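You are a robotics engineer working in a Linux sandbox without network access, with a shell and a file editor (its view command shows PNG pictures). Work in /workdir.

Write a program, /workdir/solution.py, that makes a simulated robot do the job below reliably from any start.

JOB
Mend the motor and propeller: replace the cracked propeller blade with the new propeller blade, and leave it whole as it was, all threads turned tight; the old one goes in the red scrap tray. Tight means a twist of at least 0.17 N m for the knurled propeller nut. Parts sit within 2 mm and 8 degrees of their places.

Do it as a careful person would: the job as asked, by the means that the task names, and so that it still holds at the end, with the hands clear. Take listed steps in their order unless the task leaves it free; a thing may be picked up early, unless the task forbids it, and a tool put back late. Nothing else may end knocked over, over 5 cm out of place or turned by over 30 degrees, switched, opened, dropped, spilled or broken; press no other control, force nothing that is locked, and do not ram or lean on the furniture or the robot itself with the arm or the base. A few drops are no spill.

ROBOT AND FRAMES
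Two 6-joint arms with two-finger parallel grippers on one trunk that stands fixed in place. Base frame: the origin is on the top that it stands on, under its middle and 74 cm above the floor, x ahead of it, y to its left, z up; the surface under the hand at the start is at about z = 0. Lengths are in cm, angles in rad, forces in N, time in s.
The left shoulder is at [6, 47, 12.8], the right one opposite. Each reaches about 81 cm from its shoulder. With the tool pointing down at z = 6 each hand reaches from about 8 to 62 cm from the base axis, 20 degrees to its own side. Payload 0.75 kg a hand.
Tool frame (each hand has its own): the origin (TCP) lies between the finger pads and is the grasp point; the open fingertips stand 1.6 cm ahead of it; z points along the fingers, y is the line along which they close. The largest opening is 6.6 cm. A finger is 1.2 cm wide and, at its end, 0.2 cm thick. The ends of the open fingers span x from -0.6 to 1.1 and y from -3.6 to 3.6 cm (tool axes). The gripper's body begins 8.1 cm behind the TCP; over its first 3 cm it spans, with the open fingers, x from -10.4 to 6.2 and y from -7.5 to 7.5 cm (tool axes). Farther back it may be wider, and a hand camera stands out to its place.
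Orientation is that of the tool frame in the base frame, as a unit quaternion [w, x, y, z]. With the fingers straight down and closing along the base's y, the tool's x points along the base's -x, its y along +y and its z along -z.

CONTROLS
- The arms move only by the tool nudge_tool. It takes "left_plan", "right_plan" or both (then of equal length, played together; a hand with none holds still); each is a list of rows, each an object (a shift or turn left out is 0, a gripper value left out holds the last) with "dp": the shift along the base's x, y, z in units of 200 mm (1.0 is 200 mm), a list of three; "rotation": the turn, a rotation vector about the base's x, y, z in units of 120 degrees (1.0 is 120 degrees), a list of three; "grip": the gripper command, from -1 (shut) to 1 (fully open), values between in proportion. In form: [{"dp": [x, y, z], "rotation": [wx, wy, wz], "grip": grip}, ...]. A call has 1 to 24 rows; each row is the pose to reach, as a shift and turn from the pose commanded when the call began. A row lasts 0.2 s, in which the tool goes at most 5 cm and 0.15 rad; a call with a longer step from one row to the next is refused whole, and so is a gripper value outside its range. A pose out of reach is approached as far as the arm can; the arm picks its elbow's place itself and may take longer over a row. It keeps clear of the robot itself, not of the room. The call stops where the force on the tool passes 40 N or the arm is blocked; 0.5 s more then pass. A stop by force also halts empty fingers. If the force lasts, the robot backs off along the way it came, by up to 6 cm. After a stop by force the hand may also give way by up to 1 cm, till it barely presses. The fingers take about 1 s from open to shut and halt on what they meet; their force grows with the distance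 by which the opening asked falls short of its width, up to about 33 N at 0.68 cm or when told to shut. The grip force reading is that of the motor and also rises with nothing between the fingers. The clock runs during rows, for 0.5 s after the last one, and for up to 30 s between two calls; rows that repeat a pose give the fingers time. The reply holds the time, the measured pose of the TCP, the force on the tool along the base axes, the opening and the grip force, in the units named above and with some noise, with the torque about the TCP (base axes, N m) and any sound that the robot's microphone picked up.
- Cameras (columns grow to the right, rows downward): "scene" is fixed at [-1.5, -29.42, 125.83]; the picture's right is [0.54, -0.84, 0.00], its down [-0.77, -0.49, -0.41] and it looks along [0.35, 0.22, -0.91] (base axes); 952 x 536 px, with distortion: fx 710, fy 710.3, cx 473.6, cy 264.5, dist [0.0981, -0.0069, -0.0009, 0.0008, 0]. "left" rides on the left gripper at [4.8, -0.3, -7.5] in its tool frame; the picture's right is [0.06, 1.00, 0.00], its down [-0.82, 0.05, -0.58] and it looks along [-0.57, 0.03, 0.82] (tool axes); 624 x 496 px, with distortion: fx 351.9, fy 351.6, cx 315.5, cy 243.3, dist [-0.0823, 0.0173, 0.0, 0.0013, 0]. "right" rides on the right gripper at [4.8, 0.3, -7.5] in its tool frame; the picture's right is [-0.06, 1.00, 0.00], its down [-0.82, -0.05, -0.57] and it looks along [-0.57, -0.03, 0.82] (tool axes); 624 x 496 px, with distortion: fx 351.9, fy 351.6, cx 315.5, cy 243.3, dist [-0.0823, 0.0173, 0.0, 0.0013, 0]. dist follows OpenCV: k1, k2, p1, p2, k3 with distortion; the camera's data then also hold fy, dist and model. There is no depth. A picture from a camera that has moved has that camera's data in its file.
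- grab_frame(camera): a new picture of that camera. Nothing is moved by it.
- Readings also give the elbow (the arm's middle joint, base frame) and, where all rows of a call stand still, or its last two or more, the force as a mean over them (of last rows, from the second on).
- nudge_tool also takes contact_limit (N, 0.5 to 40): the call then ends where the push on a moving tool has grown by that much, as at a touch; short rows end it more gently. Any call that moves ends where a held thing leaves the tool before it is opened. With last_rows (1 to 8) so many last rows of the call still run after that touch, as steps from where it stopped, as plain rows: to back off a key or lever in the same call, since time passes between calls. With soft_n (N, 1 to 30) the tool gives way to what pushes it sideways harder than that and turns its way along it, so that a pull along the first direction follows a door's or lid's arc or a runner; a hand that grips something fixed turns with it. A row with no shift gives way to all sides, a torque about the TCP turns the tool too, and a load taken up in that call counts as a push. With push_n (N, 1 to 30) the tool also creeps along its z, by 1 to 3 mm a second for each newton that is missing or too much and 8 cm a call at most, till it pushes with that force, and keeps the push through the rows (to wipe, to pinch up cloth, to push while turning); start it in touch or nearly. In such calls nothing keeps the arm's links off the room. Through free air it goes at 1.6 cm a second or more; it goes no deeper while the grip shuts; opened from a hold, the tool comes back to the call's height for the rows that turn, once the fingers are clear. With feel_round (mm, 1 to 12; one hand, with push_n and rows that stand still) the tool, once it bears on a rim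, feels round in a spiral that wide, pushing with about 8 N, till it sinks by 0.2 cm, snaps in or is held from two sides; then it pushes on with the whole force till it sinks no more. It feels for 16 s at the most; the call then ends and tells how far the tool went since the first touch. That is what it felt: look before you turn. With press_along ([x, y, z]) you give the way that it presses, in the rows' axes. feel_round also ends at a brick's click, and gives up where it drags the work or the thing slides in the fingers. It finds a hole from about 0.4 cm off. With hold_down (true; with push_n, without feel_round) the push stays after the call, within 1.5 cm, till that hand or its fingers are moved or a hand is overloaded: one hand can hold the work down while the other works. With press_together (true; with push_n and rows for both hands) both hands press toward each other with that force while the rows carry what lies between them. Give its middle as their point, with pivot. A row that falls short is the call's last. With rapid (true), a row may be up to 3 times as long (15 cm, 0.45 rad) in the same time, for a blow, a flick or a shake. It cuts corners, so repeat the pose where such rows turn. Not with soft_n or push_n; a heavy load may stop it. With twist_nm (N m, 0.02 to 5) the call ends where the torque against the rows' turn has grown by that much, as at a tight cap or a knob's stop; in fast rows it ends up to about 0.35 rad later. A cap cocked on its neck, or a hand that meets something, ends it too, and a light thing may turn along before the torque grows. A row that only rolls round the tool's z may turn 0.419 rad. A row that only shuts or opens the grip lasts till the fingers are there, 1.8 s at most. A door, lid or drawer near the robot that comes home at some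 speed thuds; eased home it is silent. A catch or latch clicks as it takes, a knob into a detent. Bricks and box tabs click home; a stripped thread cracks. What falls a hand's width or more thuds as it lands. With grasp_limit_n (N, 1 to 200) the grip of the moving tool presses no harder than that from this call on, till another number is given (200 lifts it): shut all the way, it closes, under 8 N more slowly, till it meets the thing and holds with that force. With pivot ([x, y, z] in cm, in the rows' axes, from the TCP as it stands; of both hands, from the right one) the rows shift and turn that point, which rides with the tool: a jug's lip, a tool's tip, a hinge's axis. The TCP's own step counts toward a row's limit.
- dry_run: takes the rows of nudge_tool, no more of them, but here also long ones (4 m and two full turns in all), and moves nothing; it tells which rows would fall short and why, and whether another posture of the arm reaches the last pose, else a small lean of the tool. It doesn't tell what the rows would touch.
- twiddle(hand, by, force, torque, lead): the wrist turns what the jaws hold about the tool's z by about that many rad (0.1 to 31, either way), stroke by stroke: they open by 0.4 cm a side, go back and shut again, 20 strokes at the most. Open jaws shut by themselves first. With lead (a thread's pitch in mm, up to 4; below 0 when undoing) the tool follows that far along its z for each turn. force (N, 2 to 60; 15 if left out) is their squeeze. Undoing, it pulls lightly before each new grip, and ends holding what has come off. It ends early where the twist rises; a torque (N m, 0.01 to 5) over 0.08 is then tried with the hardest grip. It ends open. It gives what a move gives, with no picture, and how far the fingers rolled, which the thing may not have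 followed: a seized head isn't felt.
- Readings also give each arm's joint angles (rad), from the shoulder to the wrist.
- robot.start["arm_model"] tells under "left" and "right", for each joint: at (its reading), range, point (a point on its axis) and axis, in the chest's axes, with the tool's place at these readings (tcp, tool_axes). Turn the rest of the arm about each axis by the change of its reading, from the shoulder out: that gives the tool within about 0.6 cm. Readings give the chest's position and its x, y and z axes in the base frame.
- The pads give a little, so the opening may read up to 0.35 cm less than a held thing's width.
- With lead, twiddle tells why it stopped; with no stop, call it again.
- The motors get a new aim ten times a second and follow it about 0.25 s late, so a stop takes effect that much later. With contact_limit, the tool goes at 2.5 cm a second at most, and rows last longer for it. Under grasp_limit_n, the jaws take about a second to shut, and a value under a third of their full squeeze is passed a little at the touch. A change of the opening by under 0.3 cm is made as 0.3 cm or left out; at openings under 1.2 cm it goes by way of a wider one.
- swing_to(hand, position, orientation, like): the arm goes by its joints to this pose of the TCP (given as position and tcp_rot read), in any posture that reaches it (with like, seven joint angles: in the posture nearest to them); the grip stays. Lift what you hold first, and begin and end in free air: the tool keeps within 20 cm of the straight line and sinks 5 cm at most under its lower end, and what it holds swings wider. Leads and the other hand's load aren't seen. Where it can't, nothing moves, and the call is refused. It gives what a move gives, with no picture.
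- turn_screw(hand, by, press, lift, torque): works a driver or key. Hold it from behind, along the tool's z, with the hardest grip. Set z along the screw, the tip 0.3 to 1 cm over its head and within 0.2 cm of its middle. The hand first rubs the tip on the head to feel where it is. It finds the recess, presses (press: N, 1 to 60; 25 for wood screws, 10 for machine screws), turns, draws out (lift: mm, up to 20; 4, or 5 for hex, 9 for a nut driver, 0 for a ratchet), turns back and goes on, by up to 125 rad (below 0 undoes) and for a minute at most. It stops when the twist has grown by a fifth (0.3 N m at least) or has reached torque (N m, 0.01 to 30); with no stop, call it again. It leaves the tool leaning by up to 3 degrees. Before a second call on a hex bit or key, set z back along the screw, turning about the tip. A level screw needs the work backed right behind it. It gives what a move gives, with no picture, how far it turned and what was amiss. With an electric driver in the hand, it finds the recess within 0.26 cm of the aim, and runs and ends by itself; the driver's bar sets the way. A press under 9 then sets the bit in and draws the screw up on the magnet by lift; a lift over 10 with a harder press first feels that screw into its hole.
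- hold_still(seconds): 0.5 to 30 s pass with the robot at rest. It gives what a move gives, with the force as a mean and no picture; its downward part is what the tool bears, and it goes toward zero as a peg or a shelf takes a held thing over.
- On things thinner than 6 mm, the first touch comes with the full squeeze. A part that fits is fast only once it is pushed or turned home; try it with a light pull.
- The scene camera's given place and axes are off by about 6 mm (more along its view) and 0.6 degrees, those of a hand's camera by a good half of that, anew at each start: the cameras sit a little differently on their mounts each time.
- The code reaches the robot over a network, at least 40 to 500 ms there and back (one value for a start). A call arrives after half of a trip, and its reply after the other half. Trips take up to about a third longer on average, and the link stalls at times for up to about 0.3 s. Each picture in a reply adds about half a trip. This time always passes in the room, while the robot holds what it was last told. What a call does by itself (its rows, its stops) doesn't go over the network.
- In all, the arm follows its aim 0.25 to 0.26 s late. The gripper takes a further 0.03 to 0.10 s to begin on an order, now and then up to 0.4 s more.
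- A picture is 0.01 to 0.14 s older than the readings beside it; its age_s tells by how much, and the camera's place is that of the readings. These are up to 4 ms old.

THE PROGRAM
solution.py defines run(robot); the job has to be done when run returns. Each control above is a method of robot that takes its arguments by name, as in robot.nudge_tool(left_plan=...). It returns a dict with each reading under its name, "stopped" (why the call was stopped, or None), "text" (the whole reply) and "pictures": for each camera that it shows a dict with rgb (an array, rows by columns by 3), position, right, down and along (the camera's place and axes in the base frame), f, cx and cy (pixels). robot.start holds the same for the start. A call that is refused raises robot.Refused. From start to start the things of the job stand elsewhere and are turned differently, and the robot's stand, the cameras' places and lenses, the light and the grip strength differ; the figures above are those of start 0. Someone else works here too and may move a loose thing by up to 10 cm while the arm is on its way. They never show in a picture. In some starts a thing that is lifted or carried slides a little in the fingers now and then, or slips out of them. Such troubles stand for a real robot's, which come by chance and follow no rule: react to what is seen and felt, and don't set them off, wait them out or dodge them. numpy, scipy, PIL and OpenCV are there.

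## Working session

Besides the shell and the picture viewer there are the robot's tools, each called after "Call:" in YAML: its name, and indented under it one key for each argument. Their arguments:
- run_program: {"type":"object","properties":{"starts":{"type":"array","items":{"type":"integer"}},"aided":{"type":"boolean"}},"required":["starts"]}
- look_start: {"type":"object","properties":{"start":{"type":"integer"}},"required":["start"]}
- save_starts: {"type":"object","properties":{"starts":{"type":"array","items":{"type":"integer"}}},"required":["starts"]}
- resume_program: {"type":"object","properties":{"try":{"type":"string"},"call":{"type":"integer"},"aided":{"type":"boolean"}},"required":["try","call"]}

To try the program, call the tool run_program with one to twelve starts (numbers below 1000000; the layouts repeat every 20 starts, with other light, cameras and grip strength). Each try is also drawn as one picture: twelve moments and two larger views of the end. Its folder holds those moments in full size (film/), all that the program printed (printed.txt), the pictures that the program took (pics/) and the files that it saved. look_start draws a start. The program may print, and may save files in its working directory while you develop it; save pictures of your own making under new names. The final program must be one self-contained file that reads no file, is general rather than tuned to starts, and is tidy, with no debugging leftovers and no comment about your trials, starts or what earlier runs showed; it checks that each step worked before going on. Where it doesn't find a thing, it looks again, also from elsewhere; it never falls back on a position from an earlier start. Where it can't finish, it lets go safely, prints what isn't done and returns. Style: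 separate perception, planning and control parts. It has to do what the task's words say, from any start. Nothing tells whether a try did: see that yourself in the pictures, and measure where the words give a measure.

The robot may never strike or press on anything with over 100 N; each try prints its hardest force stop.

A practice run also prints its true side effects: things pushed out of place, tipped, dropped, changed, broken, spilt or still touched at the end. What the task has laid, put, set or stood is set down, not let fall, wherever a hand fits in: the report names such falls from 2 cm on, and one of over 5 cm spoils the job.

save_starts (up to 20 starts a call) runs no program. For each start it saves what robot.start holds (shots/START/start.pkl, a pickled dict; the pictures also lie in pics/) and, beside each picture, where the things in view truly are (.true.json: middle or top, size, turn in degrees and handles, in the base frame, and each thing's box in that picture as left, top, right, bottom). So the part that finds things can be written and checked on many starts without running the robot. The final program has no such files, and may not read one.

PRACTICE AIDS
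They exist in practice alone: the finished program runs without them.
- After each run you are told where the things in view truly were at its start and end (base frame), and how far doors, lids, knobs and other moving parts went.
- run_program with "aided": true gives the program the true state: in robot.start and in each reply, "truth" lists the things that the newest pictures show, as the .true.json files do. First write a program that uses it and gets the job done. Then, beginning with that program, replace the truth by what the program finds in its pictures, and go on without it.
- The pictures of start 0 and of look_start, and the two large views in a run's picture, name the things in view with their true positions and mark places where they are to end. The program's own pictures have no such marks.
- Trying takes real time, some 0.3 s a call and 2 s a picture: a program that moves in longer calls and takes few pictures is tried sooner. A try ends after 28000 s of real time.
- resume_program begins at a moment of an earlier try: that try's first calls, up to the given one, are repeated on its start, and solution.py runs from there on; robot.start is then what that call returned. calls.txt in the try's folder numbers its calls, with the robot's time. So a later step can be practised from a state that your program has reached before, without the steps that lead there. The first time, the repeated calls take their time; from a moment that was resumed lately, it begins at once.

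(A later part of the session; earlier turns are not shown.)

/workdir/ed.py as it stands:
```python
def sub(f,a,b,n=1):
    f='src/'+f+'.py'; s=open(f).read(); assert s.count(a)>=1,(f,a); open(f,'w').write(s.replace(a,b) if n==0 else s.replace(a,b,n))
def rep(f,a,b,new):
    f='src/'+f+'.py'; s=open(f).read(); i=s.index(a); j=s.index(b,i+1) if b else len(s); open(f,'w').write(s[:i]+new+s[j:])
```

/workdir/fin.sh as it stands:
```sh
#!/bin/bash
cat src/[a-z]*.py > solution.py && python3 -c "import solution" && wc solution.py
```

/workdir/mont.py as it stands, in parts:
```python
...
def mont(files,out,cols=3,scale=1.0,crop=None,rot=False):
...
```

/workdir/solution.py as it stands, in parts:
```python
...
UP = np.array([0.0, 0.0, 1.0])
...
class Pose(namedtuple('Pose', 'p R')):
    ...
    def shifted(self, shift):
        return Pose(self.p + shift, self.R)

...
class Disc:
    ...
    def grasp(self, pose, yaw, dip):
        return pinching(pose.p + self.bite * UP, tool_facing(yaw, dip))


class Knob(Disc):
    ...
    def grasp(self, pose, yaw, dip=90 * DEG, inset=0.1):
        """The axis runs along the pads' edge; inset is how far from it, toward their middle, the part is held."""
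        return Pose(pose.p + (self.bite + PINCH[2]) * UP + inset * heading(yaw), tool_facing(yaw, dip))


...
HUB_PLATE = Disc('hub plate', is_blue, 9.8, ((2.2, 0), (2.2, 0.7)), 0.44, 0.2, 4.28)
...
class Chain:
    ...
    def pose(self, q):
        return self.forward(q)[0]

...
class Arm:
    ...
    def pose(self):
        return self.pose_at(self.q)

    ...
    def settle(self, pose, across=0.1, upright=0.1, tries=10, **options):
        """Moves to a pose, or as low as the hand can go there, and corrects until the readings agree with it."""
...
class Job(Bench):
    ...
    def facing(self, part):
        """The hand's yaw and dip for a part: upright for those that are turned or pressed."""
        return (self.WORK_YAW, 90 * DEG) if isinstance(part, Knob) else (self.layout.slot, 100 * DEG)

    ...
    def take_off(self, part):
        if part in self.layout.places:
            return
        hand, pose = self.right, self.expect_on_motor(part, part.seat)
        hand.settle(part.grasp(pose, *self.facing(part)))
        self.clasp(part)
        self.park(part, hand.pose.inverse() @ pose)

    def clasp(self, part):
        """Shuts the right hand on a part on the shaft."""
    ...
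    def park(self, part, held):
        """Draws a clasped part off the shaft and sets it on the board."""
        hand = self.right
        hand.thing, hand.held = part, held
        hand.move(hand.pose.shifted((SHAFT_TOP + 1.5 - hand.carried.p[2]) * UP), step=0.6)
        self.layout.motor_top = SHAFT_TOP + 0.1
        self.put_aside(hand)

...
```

Call:
run_program:
  starts: [224,225,226,227,228,229,230,231,232,233,234,237]

```text
start 224: the program ran to its end; ended at 1047 s after 800 calls; force stops 0; side effects: none; picture: runs/103_start224/film.png
truly, at the start (base frame, cm): black cross mount middle [33.0, -1.5, 4.8], turned -90.0 degrees; red motor bell middle [33.0, -1.5, 8.8], turned -90.0 degrees; silver drive collar middle [33.0, -1.5, 8.2], turned -90.0 degrees; grey propeller hub middle [33.0, -1.5, 9.2], turned 180.0 degrees; propeller blade middle [41.5, 16.4, 1.5], turned -90.0 degrees; propeller blade middle [36.1, -6.8, 9.3], turned -60.0 degrees; propeller blade middle [36.1, 3.8, 9.3], turned 60.0 degrees; blue hub plate middle [33.0, -1.5, 10.1], turned -90.0 degrees; white spinner back plate middle [33.0, -1.5, 10.9], turned -90.0 degrees; orange spinner middle [33.0, -1.5, 13.3], turned -90.0 degrees; cracked propeller blade middle [26.9, -1.5, 9.3], turned 180.0 degrees; red scrap tray top [35.5, -15.7, 1.6], turned 18.0 degrees; motor stand middle [33.0, -1.5, 3.0], turned -90.0 degrees; motor building board middle [37.0, -1.5, 0.6], turned -90.0 degrees; red scrap tray middle [35.5, -15.7, 2.3], turned -162.0 degrees; motor leaflet middle [66.0, -5.2, 13.3], turned -90.0 degrees
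truly, at the end (base frame, cm): black cross mount middle [32.8, -1.2, 4.8], turned -90.0 degrees; red motor bell middle [32.9, -1.2, 8.8], turned -89.0 degrees; silver drive collar middle [32.8, -1.2, 8.2], turned -91.0 degrees; grey propeller hub middle [32.8, -1.1, 9.2], turned -179.0 degrees; propeller blade middle [26.7, -1.1, 9.3], turned 180.0 degrees; propeller blade middle [35.9, -6.4, 9.3], turned -60.0 degrees; propeller blade middle [35.9, 4.2, 9.3], turned 60.0 degrees; blue hub plate middle [32.8, -1.2, 10.1], turned -85.0 degrees; white spinner back plate middle [32.8, -1.2, 10.9], turned -85.0 degrees; orange spinner middle [32.9, -1.2, 13.3], turned -89.0 degrees; cracked propeller blade middle [34.6, -16.1, 1.9], turned 16.0 degrees; red scrap tray top [35.3, -15.3, 1.6], turned 18.0 degrees; red scrap tray middle [35.3, -15.3, 2.3], turned -162.0 degrees; blue club t-shirt middle [30.0, -48.2, 5.3], its own corners (two of the hem, then the upper outer ends) [[42.1, -46.1, 5.5], [41.7, -52.6, 5.0], [33.0, -55.3, 5.1], [33.5, -41.0, 5.3]], the middle of its top edge [42.6, -48.2, 4.9], 27% lying open; motor stand middle [32.8, -1.2, 3.0], turned -90.0 degrees; folded blue t-shirt middle [31.0, -48.8, 3.1], turned -89.0 degrees
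The propeller is mended.

start 225: the program ran to its end; ended at 1077 s after 855 calls; force stops 0; side effects: none; picture: runs/103_start225/film.png
truly, at the start (base frame, cm): black cross mount middle [33.0, -1.5, 4.8], turned -90.0 degrees; red motor bell middle [33.0, -1.5, 8.8], turned -90.0 degrees; silver drive collar middle [33.0, -1.5, 8.2], turned -90.0 degrees; grey propeller hub middle [33.0, -1.5, 9.2], turned -180.0 degrees; propeller blade middle [41.5, 16.4, 1.5], turned -90.0 degrees; propeller blade middle [36.1, -6.8, 9.3], turned -60.0 degrees; propeller blade middle [36.1, 3.8, 9.3], turned 60.0 degrees; blue hub plate middle [33.0, -1.5, 10.1], turned -90.0 degrees; white spinner back plate middle [33.0, -1.5, 10.9], turned -90.0 degrees; orange spinner middle [33.0, -1.5, 13.3], turned -90.0 degrees; cracked propeller blade middle [26.9, -1.5, 9.3], turned 180.0 degrees; red scrap tray top [45.8, -6.3, 1.6], turned -91.0 degrees; motor stand middle [33.0, -1.5, 3.0], turned -90.0 degrees; motor building board middle [37.0, -1.5, 0.6], turned -90.0 degrees; red scrap tray middle [45.8, -6.3, 2.3], turned 89.0 degrees; blue club t-shirt middle [30.1, -48.2, 5.3], its own corners (two of the hem, then the upper outer ends) [[42.1, -46.1, 5.5], [41.7, -52.6, 5.0], [33.0, -55.2, 5.1], [33.5, -41.0, 5.3]], the middle of its top edge [42.6, -48.2, 4.9], 27% lying open
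truly, at the end (base frame, cm): black cross mount middle [32.9, -1.4, 4.8], turned -90.0 degrees; red motor bell middle [32.9, -1.3, 8.8], turned -89.0 degrees; silver drive collar middle [32.9, -1.3, 8.2], turned -89.0 degrees; grey propeller hub middle [32.9, -1.3, 9.2], turned -180.0 degrees; propeller blade middle [26.7, -1.3, 9.3], turned -180.0 degrees; propeller blade middle [36.0, -6.6, 9.3], turned -59.0 degrees; propeller blade middle [35.9, 4.0, 9.3], turned 60.0 degrees; blue hub plate middle [32.9, -1.3, 10.1], turned -91.0 degrees; white spinner back plate middle [32.9, -1.3, 10.9], turned -92.0 degrees; orange spinner middle [32.9, -1.3, 13.3], turned -88.0 degrees; cracked propeller blade middle [45.3, -6.1, 1.9], turned 84.0 degrees; red scrap tray top [45.7, -6.2, 1.6], turned -91.0 degrees; blue club t-shirt middle [30.1, -48.2, 5.3], its own corners (two of the hem, then the upper outer ends) [[42.1, -46.1, 5.5], [41.7, -52.6, 5.0], [33.0, -55.2, 5.1], [33.5, -41.0, 5.3]], the middle of its top edge [42.6, -48.2, 4.9], 27% lying open; motor stand middle [33.0, -1.4, 3.0], turned -90.0 degrees; folded blue t-shirt middle [31.0, -48.8, 3.1], turned -89.0 degrees; folded blue t-shirt middle [31.9, -48.3, 1.0], turned -91.0 degrees
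The propeller is mended.

start 226: the program ran to its end; ended at 1034 s after 822 calls; force stops 0; side effects: none; picture: runs/103_start226/film.png
truly, at the start (base frame, cm): black cross mount middle [33.0, -1.5, 4.8], turned -90.0 degrees; red motor bell middle [33.0, -1.5, 8.8], turned -90.0 degrees; silver drive collar middle [33.0, -1.5, 8.2], turned -90.0 degrees; grey propeller hub middle [33.0, -1.5, 9.2], turned 180.0 degrees; propeller blade middle [41.5, 16.4, 1.5], turned -90.0 degrees; propeller blade middle [36.1, -6.8, 9.3], turned -60.0 degrees; propeller blade middle [36.1, 3.8, 9.3], turned 60.0 degrees; blue hub plate middle [33.0, -1.5, 10.1], turned -90.0 degrees; white spinner back plate middle [33.0, -1.5, 10.9], turned -90.0 degrees; orange spinner middle [33.0, -1.5, 13.3], turned -90.0 degrees; cracked propeller blade middle [26.9, -1.5, 9.3], turned -180.0 degrees; red scrap tray top [45.5, -20.5, 1.6], turned 90.0 degrees; motor stand middle [33.0, -1.5, 3.0], turned -90.0 degrees; motor building board middle [37.0, -1.5, 0.6], turned -90.0 degrees; red scrap tray middle [45.5, -20.5, 2.3], turned -90.0 degrees; motor leaflet middle [67.3, -6.6, 13.3], turned -90.0 degrees
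truly, at the end (base frame, cm): black cross mount middle [32.9, -1.3, 4.8], turned -90.0 degrees; red motor bell middle [32.9, -1.3, 8.8], turned -91.0 degrees; silver drive collar middle [32.9, -1.2, 8.2], turned -89.0 degrees; grey propeller hub middle [32.9, -1.2, 9.2], turned -179.0 degrees; propeller blade middle [26.8, -1.2, 9.3], turned 180.0 degrees; propeller blade middle [36.0, -6.5, 9.3], turned -59.0 degrees; propeller blade middle [36.0, 4.0, 9.3], turned 59.0 degrees; blue hub plate middle [32.9, -1.2, 10.1], turned -89.0 degrees; white spinner back plate middle [32.9, -1.2, 10.9], turned -92.0 degrees; orange spinner middle [32.9, -1.3, 13.3], turned -88.0 degrees; cracked propeller blade middle [45.0, -20.9, 1.9], turned 99.0 degrees; red scrap tray top [45.5, -20.4, 1.6], turned 90.0 degrees; red scrap tray middle [45.5, -20.4, 2.3], turned -90.0 degrees; blue club t-shirt middle [30.0, -48.2, 5.3], its own corners (two of the hem, then the upper outer ends) [[42.1, -46.1, 5.5], [41.7, -52.6, 5.0], [33.0, -55.3, 5.1], [33.5, -41.0, 5.3]], the middle of its top edge [42.6, -48.2, 4.9], 27% lying open; motor stand middle [32.9, -1.4, 3.0], turned -90.0 degrees; folded blue t-shirt middle [31.0, -48.8, 3.1], turned -89.0 degrees
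The propeller is mended.

start 227: the program ran to its end; ended at 1234 s after 824 calls; force stops 0; side effects: none; picture: runs/103_start227/film.png
truly, at the start (base frame, cm): black cross mount middle [33.0, -1.5, 4.8], turned -90.0 degrees; red motor bell middle [33.0, -1.5, 8.8], turned -90.0 degrees; silver drive collar middle [33.0, -1.5, 8.2], turned -90.0 degrees; grey propeller hub middle [33.0, -1.5, 9.2], turned -180.0 degrees; propeller blade middle [41.5, 16.4, 1.5], turned -90.0 degrees; propeller blade middle [36.1, -6.8, 9.3], turned -60.0 degrees; propeller blade middle [36.1, 3.8, 9.3], turned 60.0 degrees; white spinner back plate middle [33.0, -1.5, 10.9], turned -90.0 degrees; orange spinner middle [33.0, -1.5, 13.3], turned -90.0 degrees; cracked propeller blade middle [26.9, -1.5, 9.3], turned 180.0 degrees; red scrap tray top [36.8, -14.8, 1.6], turned -176.0 degrees; motor stand middle [33.0, -1.5, 3.0], turned -90.0 degrees; red scrap tray middle [36.8, -14.8, 2.3], turned 4.0 degrees; motor building board middle [37.0, -1.5, 0.6], turned -90.0 degrees; motor leaflet middle [66.2, -1.7, 13.3], turned -90.0 degrees; blue club t-shirt middle [30.1, -48.2, 5.3], its own corners (two of the hem, then the upper outer ends) [[42.1, -46.1, 5.5], [41.7, -52.6, 5.0], [33.0, -55.2, 5.1], [33.5, -41.0, 5.3]], the middle of its top edge [42.6, -48.2, 4.9], 27% lying open
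truly, at the end (base frame, cm): black cross mount middle [32.8, -1.3, 4.8], turned -90.0 degrees; red motor bell middle [32.9, -1.2, 8.8], turned -95.0 degrees; silver drive collar middle [32.9, -1.3, 8.2], turned -94.0 degrees; grey propeller hub middle [32.9, -1.2, 9.2], turned -180.0 degrees; propeller blade middle [26.7, -1.3, 9.3], turned -180.0 degrees; propeller blade middle [36.0, -6.5, 9.3], turned -59.0 degrees; propeller blade middle [36.0, 4.0, 9.3], turned 59.0 degrees; blue hub plate middle [32.9, -1.2, 10.1], turned -89.0 degrees; white spinner back plate middle [32.9, -1.2, 10.9], turned -92.0 degrees; orange spinner middle [32.9, -1.2, 13.3], turned -96.0 degrees; cracked propeller blade middle [35.5, -15.5, 1.9], turned 1.0 degrees; red scrap tray top [36.6, -14.9, 1.6], turned -175.0 degrees; red scrap tray middle [36.6, -14.9, 2.3], turned 5.0 degrees; blue club t-shirt middle [30.1, -48.2, 5.3], its own corners (two of the hem, then the upper outer ends) [[42.1, -46.1, 5.5], [41.7, -52.6, 5.0], [33.0, -55.2, 5.1], [33.5, -41.0, 5.3]], the middle of its top edge [42.6, -48.2, 4.9], 27% lying open; motor stand middle [32.9, -1.3, 3.0], turned -90.0 degrees; folded blue t-shirt middle [31.0, -48.8, 3.1], turned -89.0 degrees
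The propeller is mended.

start 228: the program ran to its end; ended at 502 s after 322 calls; force stops 0; side effects: none; picture: runs/103_start228/film.png
truly, at the start (base frame, cm): black cross mount middle [33.0, -1.5, 4.8], turned -90.0 degrees; red motor bell middle [33.0, -1.5, 8.8], turned -90.0 degrees; silver drive collar middle [33.0, -1.5, 8.2], turned -90.0 degrees; grey propeller hub middle [33.0, -1.5, 9.2], turned 180.0 degrees; propeller blade middle [41.5, 16.4, 1.5], turned -90.0 degrees; propeller blade middle [36.1, -6.8, 9.3], turned -60.0 degrees; propeller blade middle [36.1, 3.8, 9.3], turned 60.0 degrees; blue hub plate middle [33.0, -1.5, 10.1], turned -90.0 degrees; white spinner back plate middle [33.0, -1.5, 10.9], turned -90.0 degrees; orange spinner middle [33.0, -1.5, 13.3], turned -90.0 degrees; cracked propeller blade middle [26.9, -1.5, 9.3], turned -180.0 degrees; red scrap tray top [45.5, -20.5, 1.6], turned 90.0 degrees; motor stand middle [33.0, -1.5, 3.0], turned -90.0 degrees; motor building board middle [37.0, -1.5, 0.6], turned -90.0 degrees; red scrap tray middle [45.5, -20.5, 2.3], turned -90.0 degrees; motor leaflet middle [66.4, 0.0, 13.3], turned -88.0 degrees
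truly, at the end (base frame, cm): black cross mount middle [33.0, -1.3, 4.8], turned -90.0 degrees; copper wound stator middle [32.9, -1.3, 5.6], turned -87.0 degrees; red motor bell middle [32.9, -1.3, 8.8], turned 39.0 degrees; silver drive collar middle [32.9, -1.3, 8.2], turned 36.0 degrees; grey propeller hub middle [26.1, -10.7, 2.0], turned -79.0 degrees; propeller blade middle [16.2, -19.6, 0.3], turned -91.0 degrees; propeller blade middle [30.8, -7.0, 3.5], turned 38.0 degrees; propeller blade middle [19.6, -12.2, 1.4], turned 155.0 degrees; blue hub plate middle [22.2, -15.7, 2.0], turned 25.0 degrees; white spinner back plate middle [31.9, -20.4, 1.7], turned 39.0 degrees; brass washer middle [30.0, -27.1, 1.5], turned 38.0 degrees; knurled propeller nut middle [25.7, -19.8, 1.8], turned 104.0 degrees; orange spinner middle [23.7, -25.4, 3.7], turned 34.0 degrees; cracked propeller blade middle [27.4, -16.7, 1.8], turned -77.0 degrees; red scrap tray top [45.5, -20.4, 1.6], turned 90.0 degrees; red scrap tray middle [45.5, -20.4, 2.3], turned -90.0 degrees
Trying again: the hub plate finds no footing.
Trying again: the hub plate finds no footing.
Trying again: the hub plate finds no footing.
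Trying again: the hub plate finds no footing.
Giving up: it keeps going wrong. Not done: take off the hub plate; hold the hub down; scrap the cracked blade; fit the new blade; let go of the hub; put on the hub plate; put on the back plate; put on the washer; hold the bell again; screw the nut tight; let go of the bell; turn the propeller back; put on the spinner; straighten the blades; take the left hand away; take the right hand away.
The right hand stays where it is: the hub plate finds no footing.

start 229: the program ran to its end; ended at 1188 s after 830 calls; force stops 0; side effects: none; picture: runs/103_start229/film.png
truly, at the start (base frame, cm): black cross mount middle [33.0, -1.5, 4.8], turned -90.0 degrees; red motor bell middle [33.0, -1.5, 8.8], turned -90.0 degrees; silver drive collar middle [33.0, -1.5, 8.2], turned -90.0 degrees; grey propeller hub middle [33.0, -1.5, 9.2], turned 180.0 degrees; propeller blade middle [41.5, 16.4, 1.5], turned -90.0 degrees; propeller blade middle [36.1, -6.8, 9.3], turned -60.0 degrees; propeller blade middle [36.1, 3.8, 9.3], turned 60.0 degrees; blue hub plate middle [33.0, -1.5, 10.1], turned -90.0 degrees; white spinner back plate middle [33.0, -1.5, 10.9], turned -90.0 degrees; orange spinner middle [33.0, -1.5, 13.3], turned -90.0 degrees; cracked propeller blade middle [26.9, -1.5, 9.3], turned -180.0 degrees; red scrap tray top [45.5, -20.5, 1.6], turned 90.0 degrees; motor stand middle [33.0, -1.5, 3.0], turned -90.0 degrees; motor building board middle [37.0, -1.5, 0.6], turned -90.0 degrees; red scrap tray middle [45.5, -20.5, 2.3], turned -90.0 degrees; blue club t-shirt middle [30.0, -48.2, 5.3], its own corners (two of the hem, then the upper outer ends) [[42.1, -46.1, 5.5], [41.7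, -52.6, 5.0], [33.0, -55.3, 5.1], [33.5, -41.0, 5.3]], the middle of its top edge [42.6, -48.2, 4.9], 27% lying open
truly, at the end (base frame, cm): black cross mount middle [32.9, -1.3, 4.8], turned -90.0 degrees; red motor bell middle [32.8, -1.2, 8.8], turned -91.0 degrees; silver drive collar middle [32.8, -1.2, 8.2], turned -90.0 degrees; grey propeller hub middle [32.8, -1.3, 9.2], turned -180.0 degrees; propeller blade middle [26.7, -1.2, 9.3], turned 179.0 degrees; propeller blade middle [35.9, -6.5, 9.3], turned -59.0 degrees; propeller blade middle [35.9, 4.0, 9.3], turned 59.0 degrees; blue hub plate middle [32.8, -1.2, 10.1], turned -92.0 degrees; white spinner back plate middle [32.8, -1.2, 10.9], turned -93.0 degrees; orange spinner middle [32.8, -1.2, 13.3], turned -78.0 degrees; cracked propeller blade middle [44.9, -21.0, 1.9], turned 98.0 degrees; red scrap tray top [45.9, -20.3, 1.6], turned 91.0 degrees; red scrap tray middle [45.9, -20.3, 2.3], turned -89.0 degrees; blue club t-shirt middle [30.0, -48.2, 5.3], its own corners (two of the hem, then the upper outer ends) [[42.1, -46.1, 5.5], [41.7, -52.6, 5.0], [33.0, -55.3, 5.1], [33.5, -41.0, 5.3]], the middle of its top edge [42.6, -48.2, 4.9], 27% lying open; motor stand middle [32.9, -1.3, 3.0], turned -90.0 degrees; folded blue t-shirt middle [31.0, -48.8, 3.1], turned -89.0 degrees
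The propeller is mended.

start 230: the program ran to its end; ended at 1123 s after 894 calls; force stops 0; side effects: none; picture: runs/103_start230/film.png
truly, at the start (base frame, cm): black cross mount middle [33.0, -1.5, 4.8], turned -90.0 degrees; red motor bell middle [33.0, -1.5, 8.8], turned -90.0 degrees; silver drive collar middle [33.0, -1.5, 8.2], turned -90.0 degrees; grey propeller hub middle [33.0, -1.5, 9.2], turned -180.0 degrees; propeller blade middle [41.5, 16.4, 1.5], turned -90.0 degrees; propeller blade middle [36.1, -6.8, 9.3], turned -60.0 degrees; propeller blade middle [36.1, 3.8, 9.3], turned 60.0 degrees; blue hub plate middle [33.0, -1.5, 10.1], turned -90.0 degrees; white spinner back plate middle [33.0, -1.5, 10.9], turned -90.0 degrees; orange spinner middle [33.0, -1.5, 13.3], turned -90.0 degrees; cracked propeller blade middle [26.9, -1.5, 9.3], turned -180.0 degrees; red scrap tray top [45.5, -20.5, 1.6], turned 90.0 degrees; motor stand middle [33.0, -1.5, 3.0], turned -90.0 degrees; motor building board middle [37.0, -1.5, 0.6], turned -90.0 degrees; red scrap tray middle [45.5, -20.5, 2.3], turned -90.0 degrees; motor leaflet middle [66.5, -1.5, 13.3], turned -90.0 degrees
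truly, at the end (base frame, cm): black cross mount middle [32.9, -1.4, 4.8], turned -90.0 degrees; red motor bell middle [33.0, -1.3, 8.8], turned -89.0 degrees; silver drive collar middle [32.9, -1.3, 8.2], turned -89.0 degrees; grey propeller hub middle [32.9, -1.3, 9.2], turned -179.0 degrees; propeller blade middle [26.8, -1.3, 9.3], turned 180.0 degrees; propeller blade middle [36.0, -6.6, 9.3], turned -60.0 degrees; propeller blade middle [36.0, 4.0, 9.3], turned 60.0 degrees; blue hub plate middle [33.0, -1.3, 10.1], turned -95.0 degrees; white spinner back plate middle [33.0, -1.3, 10.9], turned -95.0 degrees; orange spinner middle [33.0, -1.3, 13.3], turned -88.0 degrees; cracked propeller blade middle [45.1, -20.7, 1.9], turned 97.0 degrees; red scrap tray top [45.8, -20.4, 1.6], turned 90.0 degrees; red scrap tray middle [45.8, -20.4, 2.3], turned -90.0 degrees; blue club t-shirt middle [30.1, -48.2, 5.3], its own corners (two of the hem, then the upper outer ends) [[42.1, -46.1, 5.5], [41.7, -52.6, 5.0], [33.0, -55.2, 5.1], [33.5, -41.0, 5.3]], the middle of its top edge [42.6, -48.2, 4.9], 27% lying open; motor stand middle [32.9, -1.4, 3.0], turned -90.0 degrees; folded blue t-shirt middle [31.0, -48.8, 3.1], turned -89.0 degrees
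The propeller is mended.

start 231: the program ran to its end; ended at 1031 s after 824 calls; force stops 0; side effects: none; picture: runs/103_start231/film.png
truly, at the start (base frame, cm): black cross mount middle [33.0, -6.5, 4.8], turned -90.0 degrees; red motor bell middle [33.0, -6.5, 8.8], turned -90.0 degrees; silver drive collar middle [33.0, -6.5, 8.2], turned -90.0 degrees; grey propeller hub middle [33.0, -6.5, 9.2], turned 180.0 degrees; propeller blade middle [41.5, 11.4, 1.5], turned -90.0 degrees; propeller blade middle [36.1, -11.8, 9.3], turned -60.0 degrees; propeller blade middle [36.1, -1.2, 9.3], turned 60.0 degrees; blue hub plate middle [33.0, -6.5, 10.1], turned -90.0 degrees; white spinner back plate middle [33.0, -6.5, 10.9], turned -90.0 degrees; orange spinner middle [33.0, -6.5, 13.3], turned -90.0 degrees; cracked propeller blade middle [26.9, -6.5, 9.3], turned -180.0 degrees; red scrap tray top [45.5, -25.5, 1.6], turned 90.0 degrees; motor stand middle [33.0, -6.5, 3.0], turned -90.0 degrees; motor building board middle [37.0, -6.5, 0.6], turned -90.0 degrees; red scrap tray middle [45.5, -25.5, 2.3], turned -90.0 degrees; blue club t-shirt middle [30.0, -53.2, 5.3], its own corners (two of the hem, then the upper outer ends) [[42.1, -51.1, 5.5], [41.7, -57.6, 5.0], [33.0, -60.3, 5.1], [33.5, -46.0, 5.3]], the middle of its top edge [42.6, -53.2, 4.9], 27% lying open
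truly, at the end (base frame, cm): black cross mount middle [32.9, -6.3, 4.8], turned -90.0 degrees; red motor bell middle [32.8, -6.3, 8.8], turned -92.0 degrees; silver drive collar middle [32.8, -6.3, 8.2], turned -92.0 degrees; grey propeller hub middle [32.8, -6.3, 9.2], turned -179.0 degrees; propeller blade middle [26.7, -6.2, 9.3], turned 179.0 degrees; propeller blade middle [35.9, -11.5, 9.3], turned -59.0 degrees; propeller blade middle [35.8, -1.0, 9.3], turned 60.0 degrees; blue hub plate middle [32.8, -6.2, 10.1], turned -94.0 degrees; white spinner back plate middle [32.8, -6.2, 10.9], turned -92.0 degrees; orange spinner middle [32.8, -6.3, 13.3], turned -91.0 degrees; cracked propeller blade middle [44.9, -25.7, 1.9], turned 99.0 degrees; red scrap tray top [45.5, -25.4, 1.6], turned 90.0 degrees; red scrap tray middle [45.5, -25.4, 2.3], turned -90.0 degrees; blue club t-shirt middle [30.0, -53.2, 5.3], its own corners (two of the hem, then the upper outer ends) [[42.1, -51.1, 5.5], [41.7, -57.6, 5.0], [33.0, -60.3, 5.1], [33.5, -46.0, 5.3]], the middle of its top edge [42.6, -53.2, 4.9], 27% lying open; motor stand middle [32.9, -6.4, 3.0], turned -90.0 degrees; folded blue t-shirt middle [31.0, -53.8, 3.1], turned -89.0 degrees
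The propeller is mended.

start 232: the program ran to its end; ended at 509 s after 298 calls; force stops 0; side effects: none; picture: runs/103_start232/film.png
truly, at the start (base frame, cm): black cross mount middle [33.0, -1.5, 4.8], turned -90.0 degrees; red motor bell middle [33.0, -1.5, 8.8], turned -90.0 degrees; silver drive collar middle [33.0, -1.5, 8.2], turned -90.0 degrees; grey propeller hub middle [33.0, -1.5, 9.2], turned -180.0 degrees; propeller blade middle [41.5, 16.4, 1.5], turned -90.0 degrees; propeller blade middle [36.1, -6.8, 9.3], turned -60.0 degrees; propeller blade middle [36.1, 3.8, 9.3], turned 60.0 degrees; blue hub plate middle [33.0, -1.5, 10.1], turned -90.0 degrees; white spinner back plate middle [33.0, -1.5, 10.9], turned -90.0 degrees; orange spinner middle [33.0, -1.5, 13.3], turned -90.0 degrees; cracked propeller blade middle [26.9, -1.5, 9.3], turned 180.0 degrees; red scrap tray top [47.0, -2.2, 1.6], turned -75.0 degrees; motor stand middle [33.0, -1.5, 3.0], turned -90.0 degrees; motor building board middle [37.0, -1.5, 0.6], turned -90.0 degrees; red scrap tray middle [47.0, -2.2, 2.3], turned 105.0 degrees; motor leaflet middle [66.8, 6.4, 13.3], turned -90.0 degrees
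truly, at the end (base frame, cm): black cross mount middle [32.9, -1.4, 4.8], turned -90.0 degrees; copper wound stator middle [32.9, -1.4, 5.6], turned -88.0 degrees; red motor bell middle [32.9, -1.4, 8.8], turned 40.0 degrees; silver drive collar middle [32.8, -1.4, 8.2], turned 41.0 degrees; grey propeller hub middle [23.6, -13.9, 1.8], turned -50.0 degrees; propeller blade middle [15.9, -20.1, 0.3], turned -90.0 degrees; propeller blade middle [25.7, -8.2, 1.7], turned 70.0 degrees; propeller blade middle [17.6, -14.9, 1.7], turned -171.0 degrees; blue hub plate middle [23.8, -14.4, 2.8], turned 44.0 degrees; white spinner back plate middle [32.6, -20.6, 1.7], turned 41.0 degrees; brass washer middle [30.1, -27.4, 1.5], turned 40.0 degrees; knurled propeller nut middle [25.3, -20.0, 1.8], turned 105.0 degrees; orange spinner middle [23.7, -25.6, 3.7], turned 36.0 degrees; cracked propeller blade middle [27.4, -18.7, 1.8], turned -52.0 degrees; red scrap tray top [47.0, -2.1, 1.6], turned -75.0 degrees; blue club t-shirt middle [30.1, -48.2, 5.3], its own corners (two of the hem, then the upper outer ends) [[42.1, -46.1, 5.5], [41.7, -52.6, 5.0], [33.0, -55.2, 5.1], [33.5, -41.0, 5.3]], the middle of its top edge [42.6, -48.2, 4.9], 27% lying open
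Trying again: the hub plate finds no footing.
Trying again: the hub plate finds no footing.
Trying again: the hub plate finds no footing.
Trying again: the hub plate finds no footing.
Giving up: it keeps going wrong. Not done: take off the hub plate; hold the hub down; scrap the cracked blade; fit the new blade; let go of the hub; put on the hub plate; put on the back plate; put on the washer; hold the bell again; screw the nut tight; let go of the bell; turn the propeller back; put on the spinner; straighten the blades; take the left hand away; take the right hand away.
The right hand stays where it is: the hub plate finds no footing.

start 233: the program ran to its end; ended at 1232 s after 831 calls; force stops 0; side effects: none; picture: runs/103_start233/film.png
truly, at the start (base frame, cm): black cross mount middle [33.0, -1.5, 4.8], turned -90.0 degrees; red motor bell middle [33.0, -1.5, 8.8], turned -90.0 degrees; silver drive collar middle [33.0, -1.5, 8.2], turned -90.0 degrees; grey propeller hub middle [33.0, -1.5, 9.2], turned 180.0 degrees; propeller blade middle [41.5, 16.4, 1.5], turned -90.0 degrees; propeller blade middle [36.1, -6.8, 9.3], turned -60.0 degrees; propeller blade middle [36.1, 3.8, 9.3], turned 60.0 degrees; blue hub plate middle [33.0, -1.5, 10.1], turned -90.0 degrees; white spinner back plate middle [33.0, -1.5, 10.9], turned -90.0 degrees; orange spinner middle [33.0, -1.5, 13.3], turned -90.0 degrees; cracked propeller blade middle [26.9, -1.5, 9.3], turned 180.0 degrees; red scrap tray top [46.4, -1.6, 1.6], turned -119.0 degrees; motor stand middle [33.0, -1.5, 3.0], turned -90.0 degrees; motor building board middle [37.0, -1.5, 0.6], turned -90.0 degrees; red scrap tray middle [46.4, -1.6, 2.3], turned 61.0 degrees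; blue club t-shirt middle [30.0, -48.2, 5.3], its own corners (two of the hem, then the upper outer ends) [[42.1, -46.1, 5.5], [41.7, -52.6, 5.0], [33.0, -55.3, 5.1], [33.5, -41.0, 5.3]], the middle of its top edge [42.6, -48.2, 4.9], 27% lying open
truly, at the end (base frame, cm): black cross mount middle [32.9, -1.4, 4.8], turned -90.0 degrees; red motor bell middle [32.9, -1.4, 8.8], turned -88.0 degrees; silver drive collar middle [32.9, -1.3, 8.2], turned -88.0 degrees; grey propeller hub middle [32.9, -1.3, 9.2], turned -179.0 degrees; propeller blade middle [26.8, -1.3, 9.3], turned 179.0 degrees; propeller blade middle [35.9, -6.7, 9.3], turned -61.0 degrees; propeller blade middle [35.9, 4.0, 9.3], turned 59.0 degrees; blue hub plate middle [32.9, -1.4, 10.1], turned -62.0 degrees; white spinner back plate middle [32.9, -1.4, 10.9], turned -93.0 degrees; orange spinner middle [32.9, -1.4, 13.3], turned -107.0 degrees; cracked propeller blade middle [45.7, -2.2, 1.9], turned 67.0 degrees; red scrap tray top [46.4, -1.6, 1.6], turned -119.0 degrees; blue club t-shirt middle [30.0, -48.2, 5.3], its own corners (two of the hem, then the upper outer ends) [[42.1, -46.1, 5.5], [41.7, -52.6, 5.0], [33.0, -55.3, 5.1], [33.5, -41.0, 5.3]], the middle of its top edge [42.6, -48.2, 4.9], 27% lying open; motor stand middle [33.0, -1.4, 3.0], turned -90.0 degrees; folded blue t-shirt middle [31.0, -48.8, 3.1], turned -89.0 degrees; motor building board middle [37.0, -1.5, 0.6], turned -90.0 degrees
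Trying again: a part has slipped out of the fingers.
The propeller is mended.

start 234: the program ran to its end; ended at 1216 s after 795 calls; force stops 0; side effects: none; picture: runs/103_start234/film.png
truly, at the start (base frame, cm): black cross mount middle [33.0, -1.5, 4.8], turned -90.0 degrees; red motor bell middle [33.0, -1.5, 8.8], turned -90.0 degrees; silver drive collar middle [33.0, -1.5, 8.2], turned -90.0 degrees; grey propeller hub middle [33.0, -1.5, 9.2], turned 180.0 degrees; propeller blade middle [41.5, 16.4, 1.5], turned -90.0 degrees; propeller blade middle [36.1, -6.8, 9.3], turned -60.0 degrees; propeller blade middle [36.1, 3.8, 9.3], turned 60.0 degrees; blue hub plate middle [33.0, -1.5, 10.1], turned -90.0 degrees; white spinner back plate middle [33.0, -1.5, 10.9], turned -90.0 degrees; orange spinner middle [33.0, -1.5, 13.3], turned -90.0 degrees; cracked propeller blade middle [26.9, -1.5, 9.3], turned -180.0 degrees; red scrap tray top [45.5, -20.5, 1.6], turned 90.0 degrees; red scrap tray middle [45.5, -20.5, 2.3], turned -90.0 degrees; motor stand middle [33.0, -1.5, 3.0], turned -90.0 degrees; motor building board middle [37.0, -1.5, 0.6], turned -90.0 degrees; blue club t-shirt middle [30.0, -48.2, 5.3], its own corners (two of the hem, then the upper outer ends) [[42.1, -46.1, 5.5], [41.7, -52.6, 5.0], [33.0, -55.3, 5.1], [33.5, -41.0, 5.3]], the middle of its top edge [42.6, -48.2, 4.9], 27% lying open
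truly, at the end (base frame, cm): black cross mount middle [32.8, -1.1, 4.8], turned -90.0 degrees; red motor bell middle [32.7, -1.1, 8.8], turned -92.0 degrees; silver drive collar middle [32.7, -1.1, 8.2], turned -91.0 degrees; grey propeller hub middle [32.7, -1.1, 9.2], turned -180.0 degrees; propeller blade middle [26.6, -1.1, 9.3], turned 180.0 degrees; propeller blade middle [35.8, -6.4, 9.3], turned -60.0 degrees; propeller blade middle [35.7, 4.2, 9.3], turned 61.0 degrees; blue hub plate middle [32.7, -1.0, 10.1], turned -96.0 degrees; white spinner back plate middle [32.7, -1.0, 10.9], turned -96.0 degrees; orange spinner middle [32.7, -1.1, 13.3], turned -96.0 degrees; cracked propeller blade middle [44.8, -20.8, 1.9], turned 100.0 degrees; red scrap tray top [45.7, -20.2, 1.6], turned 90.0 degrees; red scrap tray middle [45.7, -20.2, 2.3], turned -90.0 degrees; blue club t-shirt middle [30.0, -48.2, 5.3], its own corners (two of the hem, then the upper outer ends) [[42.1, -46.1, 5.5], [41.7, -52.6, 5.0], [33.0, -55.3, 5.1], [33.5, -41.0, 5.3]], the middle of its top edge [42.6, -48.2, 4.9], 27% lying open; motor stand middle [32.8, -1.2, 3.0], turned -90.0 degrees; folded blue t-shirt middle [31.0, -48.8, 3.1], turned -89.0 degrees
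The propeller is mended.

start 237: the program ran to its end; ended at 489 s after 352 calls; force stops 0; side effects: none; picture: runs/103_start237/film.png
truly, at the start (base frame, cm): black cross mount middle [33.0, -1.5, 4.8], turned -90.0 degrees; red motor bell middle [33.0, -1.5, 8.8], turned -90.0 degrees; silver drive collar middle [33.0, -1.5, 8.2], turned -90.0 degrees; grey propeller hub middle [33.0, -1.5, 9.2], turned 180.0 degrees; propeller blade middle [41.5, 16.4, 1.5], turned -90.0 degrees; propeller blade middle [36.1, -6.8, 9.3], turned -60.0 degrees; propeller blade middle [36.1, 3.8, 9.3], turned 60.0 degrees; blue hub plate middle [33.0, -1.5, 10.1], turned -90.0 degrees; white spinner back plate middle [33.0, -1.5, 10.9], turned -90.0 degrees; orange spinner middle [33.0, -1.5, 13.3], turned -90.0 degrees; cracked propeller blade middle [26.9, -1.5, 9.3], turned -180.0 degrees; red scrap tray top [45.5, -20.5, 1.6], turned 90.0 degrees; motor stand middle [33.0, -1.5, 3.0], turned -90.0 degrees; motor building board middle [37.0, -1.5, 0.6], turned -90.0 degrees; red scrap tray middle [45.5, -20.5, 2.3], turned -90.0 degrees; motor leaflet middle [66.1, -4.4, 13.3], turned -88.0 degrees
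truly, at the end (base frame, cm): black cross mount middle [32.9, -1.4, 4.8], turned -90.0 degrees; red motor bell middle [32.8, -1.4, 8.8], turned 36.0 degrees; silver drive collar middle [32.8, -1.5, 8.2], turned 35.0 degrees; grey propeller hub middle [32.8, -1.5, 9.2], turned -55.0 degrees; propeller blade middle [16.0, -18.5, 0.3], turned -90.0 degrees; propeller blade middle [35.4, 4.1, 9.1], turned 66.0 degrees; propeller blade middle [26.7, -2.0, 9.1], turned -175.0 degrees; blue hub plate middle [23.5, -13.9, 1.6], turned 35.0 degrees; white spinner back plate middle [31.8, -20.5, 1.7], turned 36.0 degrees; brass washer middle [31.1, -27.2, 1.5], turned 35.0 degrees; knurled propeller nut middle [25.5, -19.8, 1.8], turned 102.0 degrees; orange spinner middle [23.8, -25.6, 3.7], turned 32.0 degrees; cracked propeller blade middle [40.2, -3.4, 1.5], turned -90.0 degrees; red scrap tray top [45.4, -20.5, 1.6], turned 90.0 degrees; red scrap tray middle [45.4, -20.5, 2.3], turned -90.0 degrees; blue club t-shirt middle [30.0, -48.2, 5.3], its own corners (two of the hem, then the upper outer ends) [[42.1, -46.1, 5.5], [41.7, -52.6, 5.0], [33.0, -55.3, 5.1], [33.5, -41.0, 5.3]], the middle of its top edge [42.6, -48.2, 4.9], 27% lying open
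Trying again: a part has slipped out of the fingers.
Trying again: the right hand does not get to its place.
Giving up: there is no room for the hand. Not done: scrap the cracked blade; fit the new blade; let go of the hub; put on the hub plate; put on the back plate; put on the washer; hold the bell again; screw the nut tight; let go of the bell; turn the propeller back; put on the spinner; straighten the blades; take the left hand away; take the right hand away.
```

```bash
cd /workdir; for s in 228 232 229; do ls runs/103_start$s/pics/*.png | xargs -n1 basename | sed 's/.png//' | sed -n 32,44p | tr '\n' ' '; echo; done; sed -n 1,52p src/b3_things.py | grep -n -A14 "def grasp"; python3 - <<'E'
import glob,cv2,numpy as np
from mont import mont
ims=[]
for s in (228,232):
    fs=sorted(glob.glob(f'runs/103_start{s}/pics/*.png'))
    for f in fs[33:39]:
        im=cv2.resize(cv2.imread(f),None,fx=.5,fy=.5,interpolation=cv2.INTER_AREA); cv2.putText(im,f[-13:-4],(4,14),0,0.5,(0,255,0),1); ims.append(im)
mont(ims,'tmp/m.png',6)
E
```

```text
281_right 291_right 304_right 314_right 325_right 334_right 344_right 350_right 
297_right 305_right 314_right 320_right 326_right 330_right 
298_right 310_right 326_left 330_left 341_right 343_right 348_right 352_right 356_right 360_right 362_right 369_right 375_right 
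42:    def grasp(self, pose, yaw, dip):
43-        return pinching(pose.p + self.bite * UP, tool_facing(yaw, dip))
44-
45-
46-class Knob(Disc):
47-    """A part that is held close to the tool's axis, so that a roll of the wrist turns it in place."""
48-
49:    def grasp(self, pose, yaw, dip=90 * DEG, inset=0.1):
50-        """The axis runs along the pads' edge; inset is how far from it, toward their middle, the part is held."""
51-        return Pose(pose.p + (self.bite + PINCH[2]) * UP + inset * heading(yaw), tool_facing(yaw, dip))
52-
```

View /workdir/tmp/m.png

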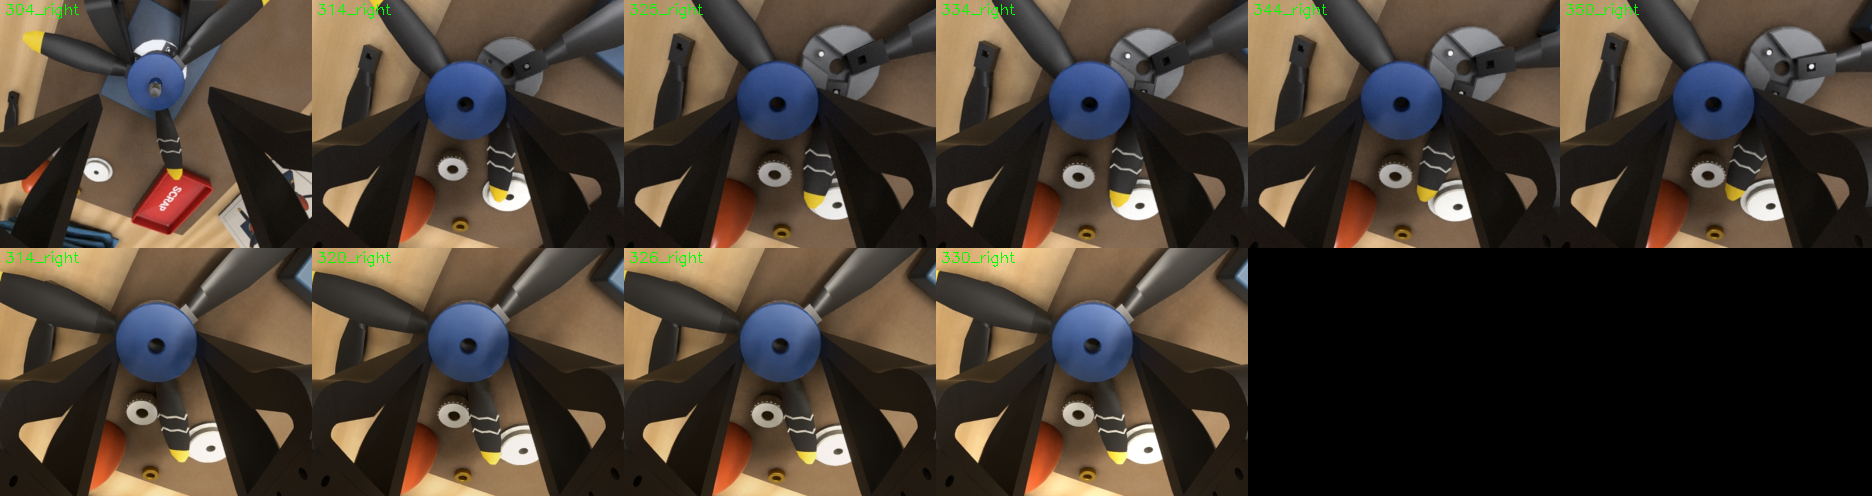

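```bash
cd /workdir && python3 - <<'E'
exec(open('ed.py').read())
sub('e_job','''        hand.settle(part.grasp(pose, *self.facing(part)))
        self.clasp(part)
        self.park(''','''        tool = part.grasp(pose, *self.facing(part))
        if part is HUB_PLATE:           # the hub is just as wide, and would come along if the fingertips reached it
            tool = tool.shifted((0.13 + max(part.seat - pose.p[2], 0)) * UP)
        hand.settle(tool)
        self.clasp(part)
        self.park(''')
E
./fin.sh && cp solution.py tmp/solution_104.py && diff tmp/solution_103.py solution.py
```

```text
 2048 11397 99127 solution.py
1683c1683,1686
<         hand.settle(part.grasp(pose, *self.facing(part)))
---
>         tool = part.grasp(pose, *self.facing(part))
>         if part is HUB_PLATE:           # the hub is just as wide, and would come along if the fingertips reached it
>             tool = tool.shifted((0.13 + max(part.seat - pose.p[2], 0)) * UP)
>         hand.settle(tool)
```

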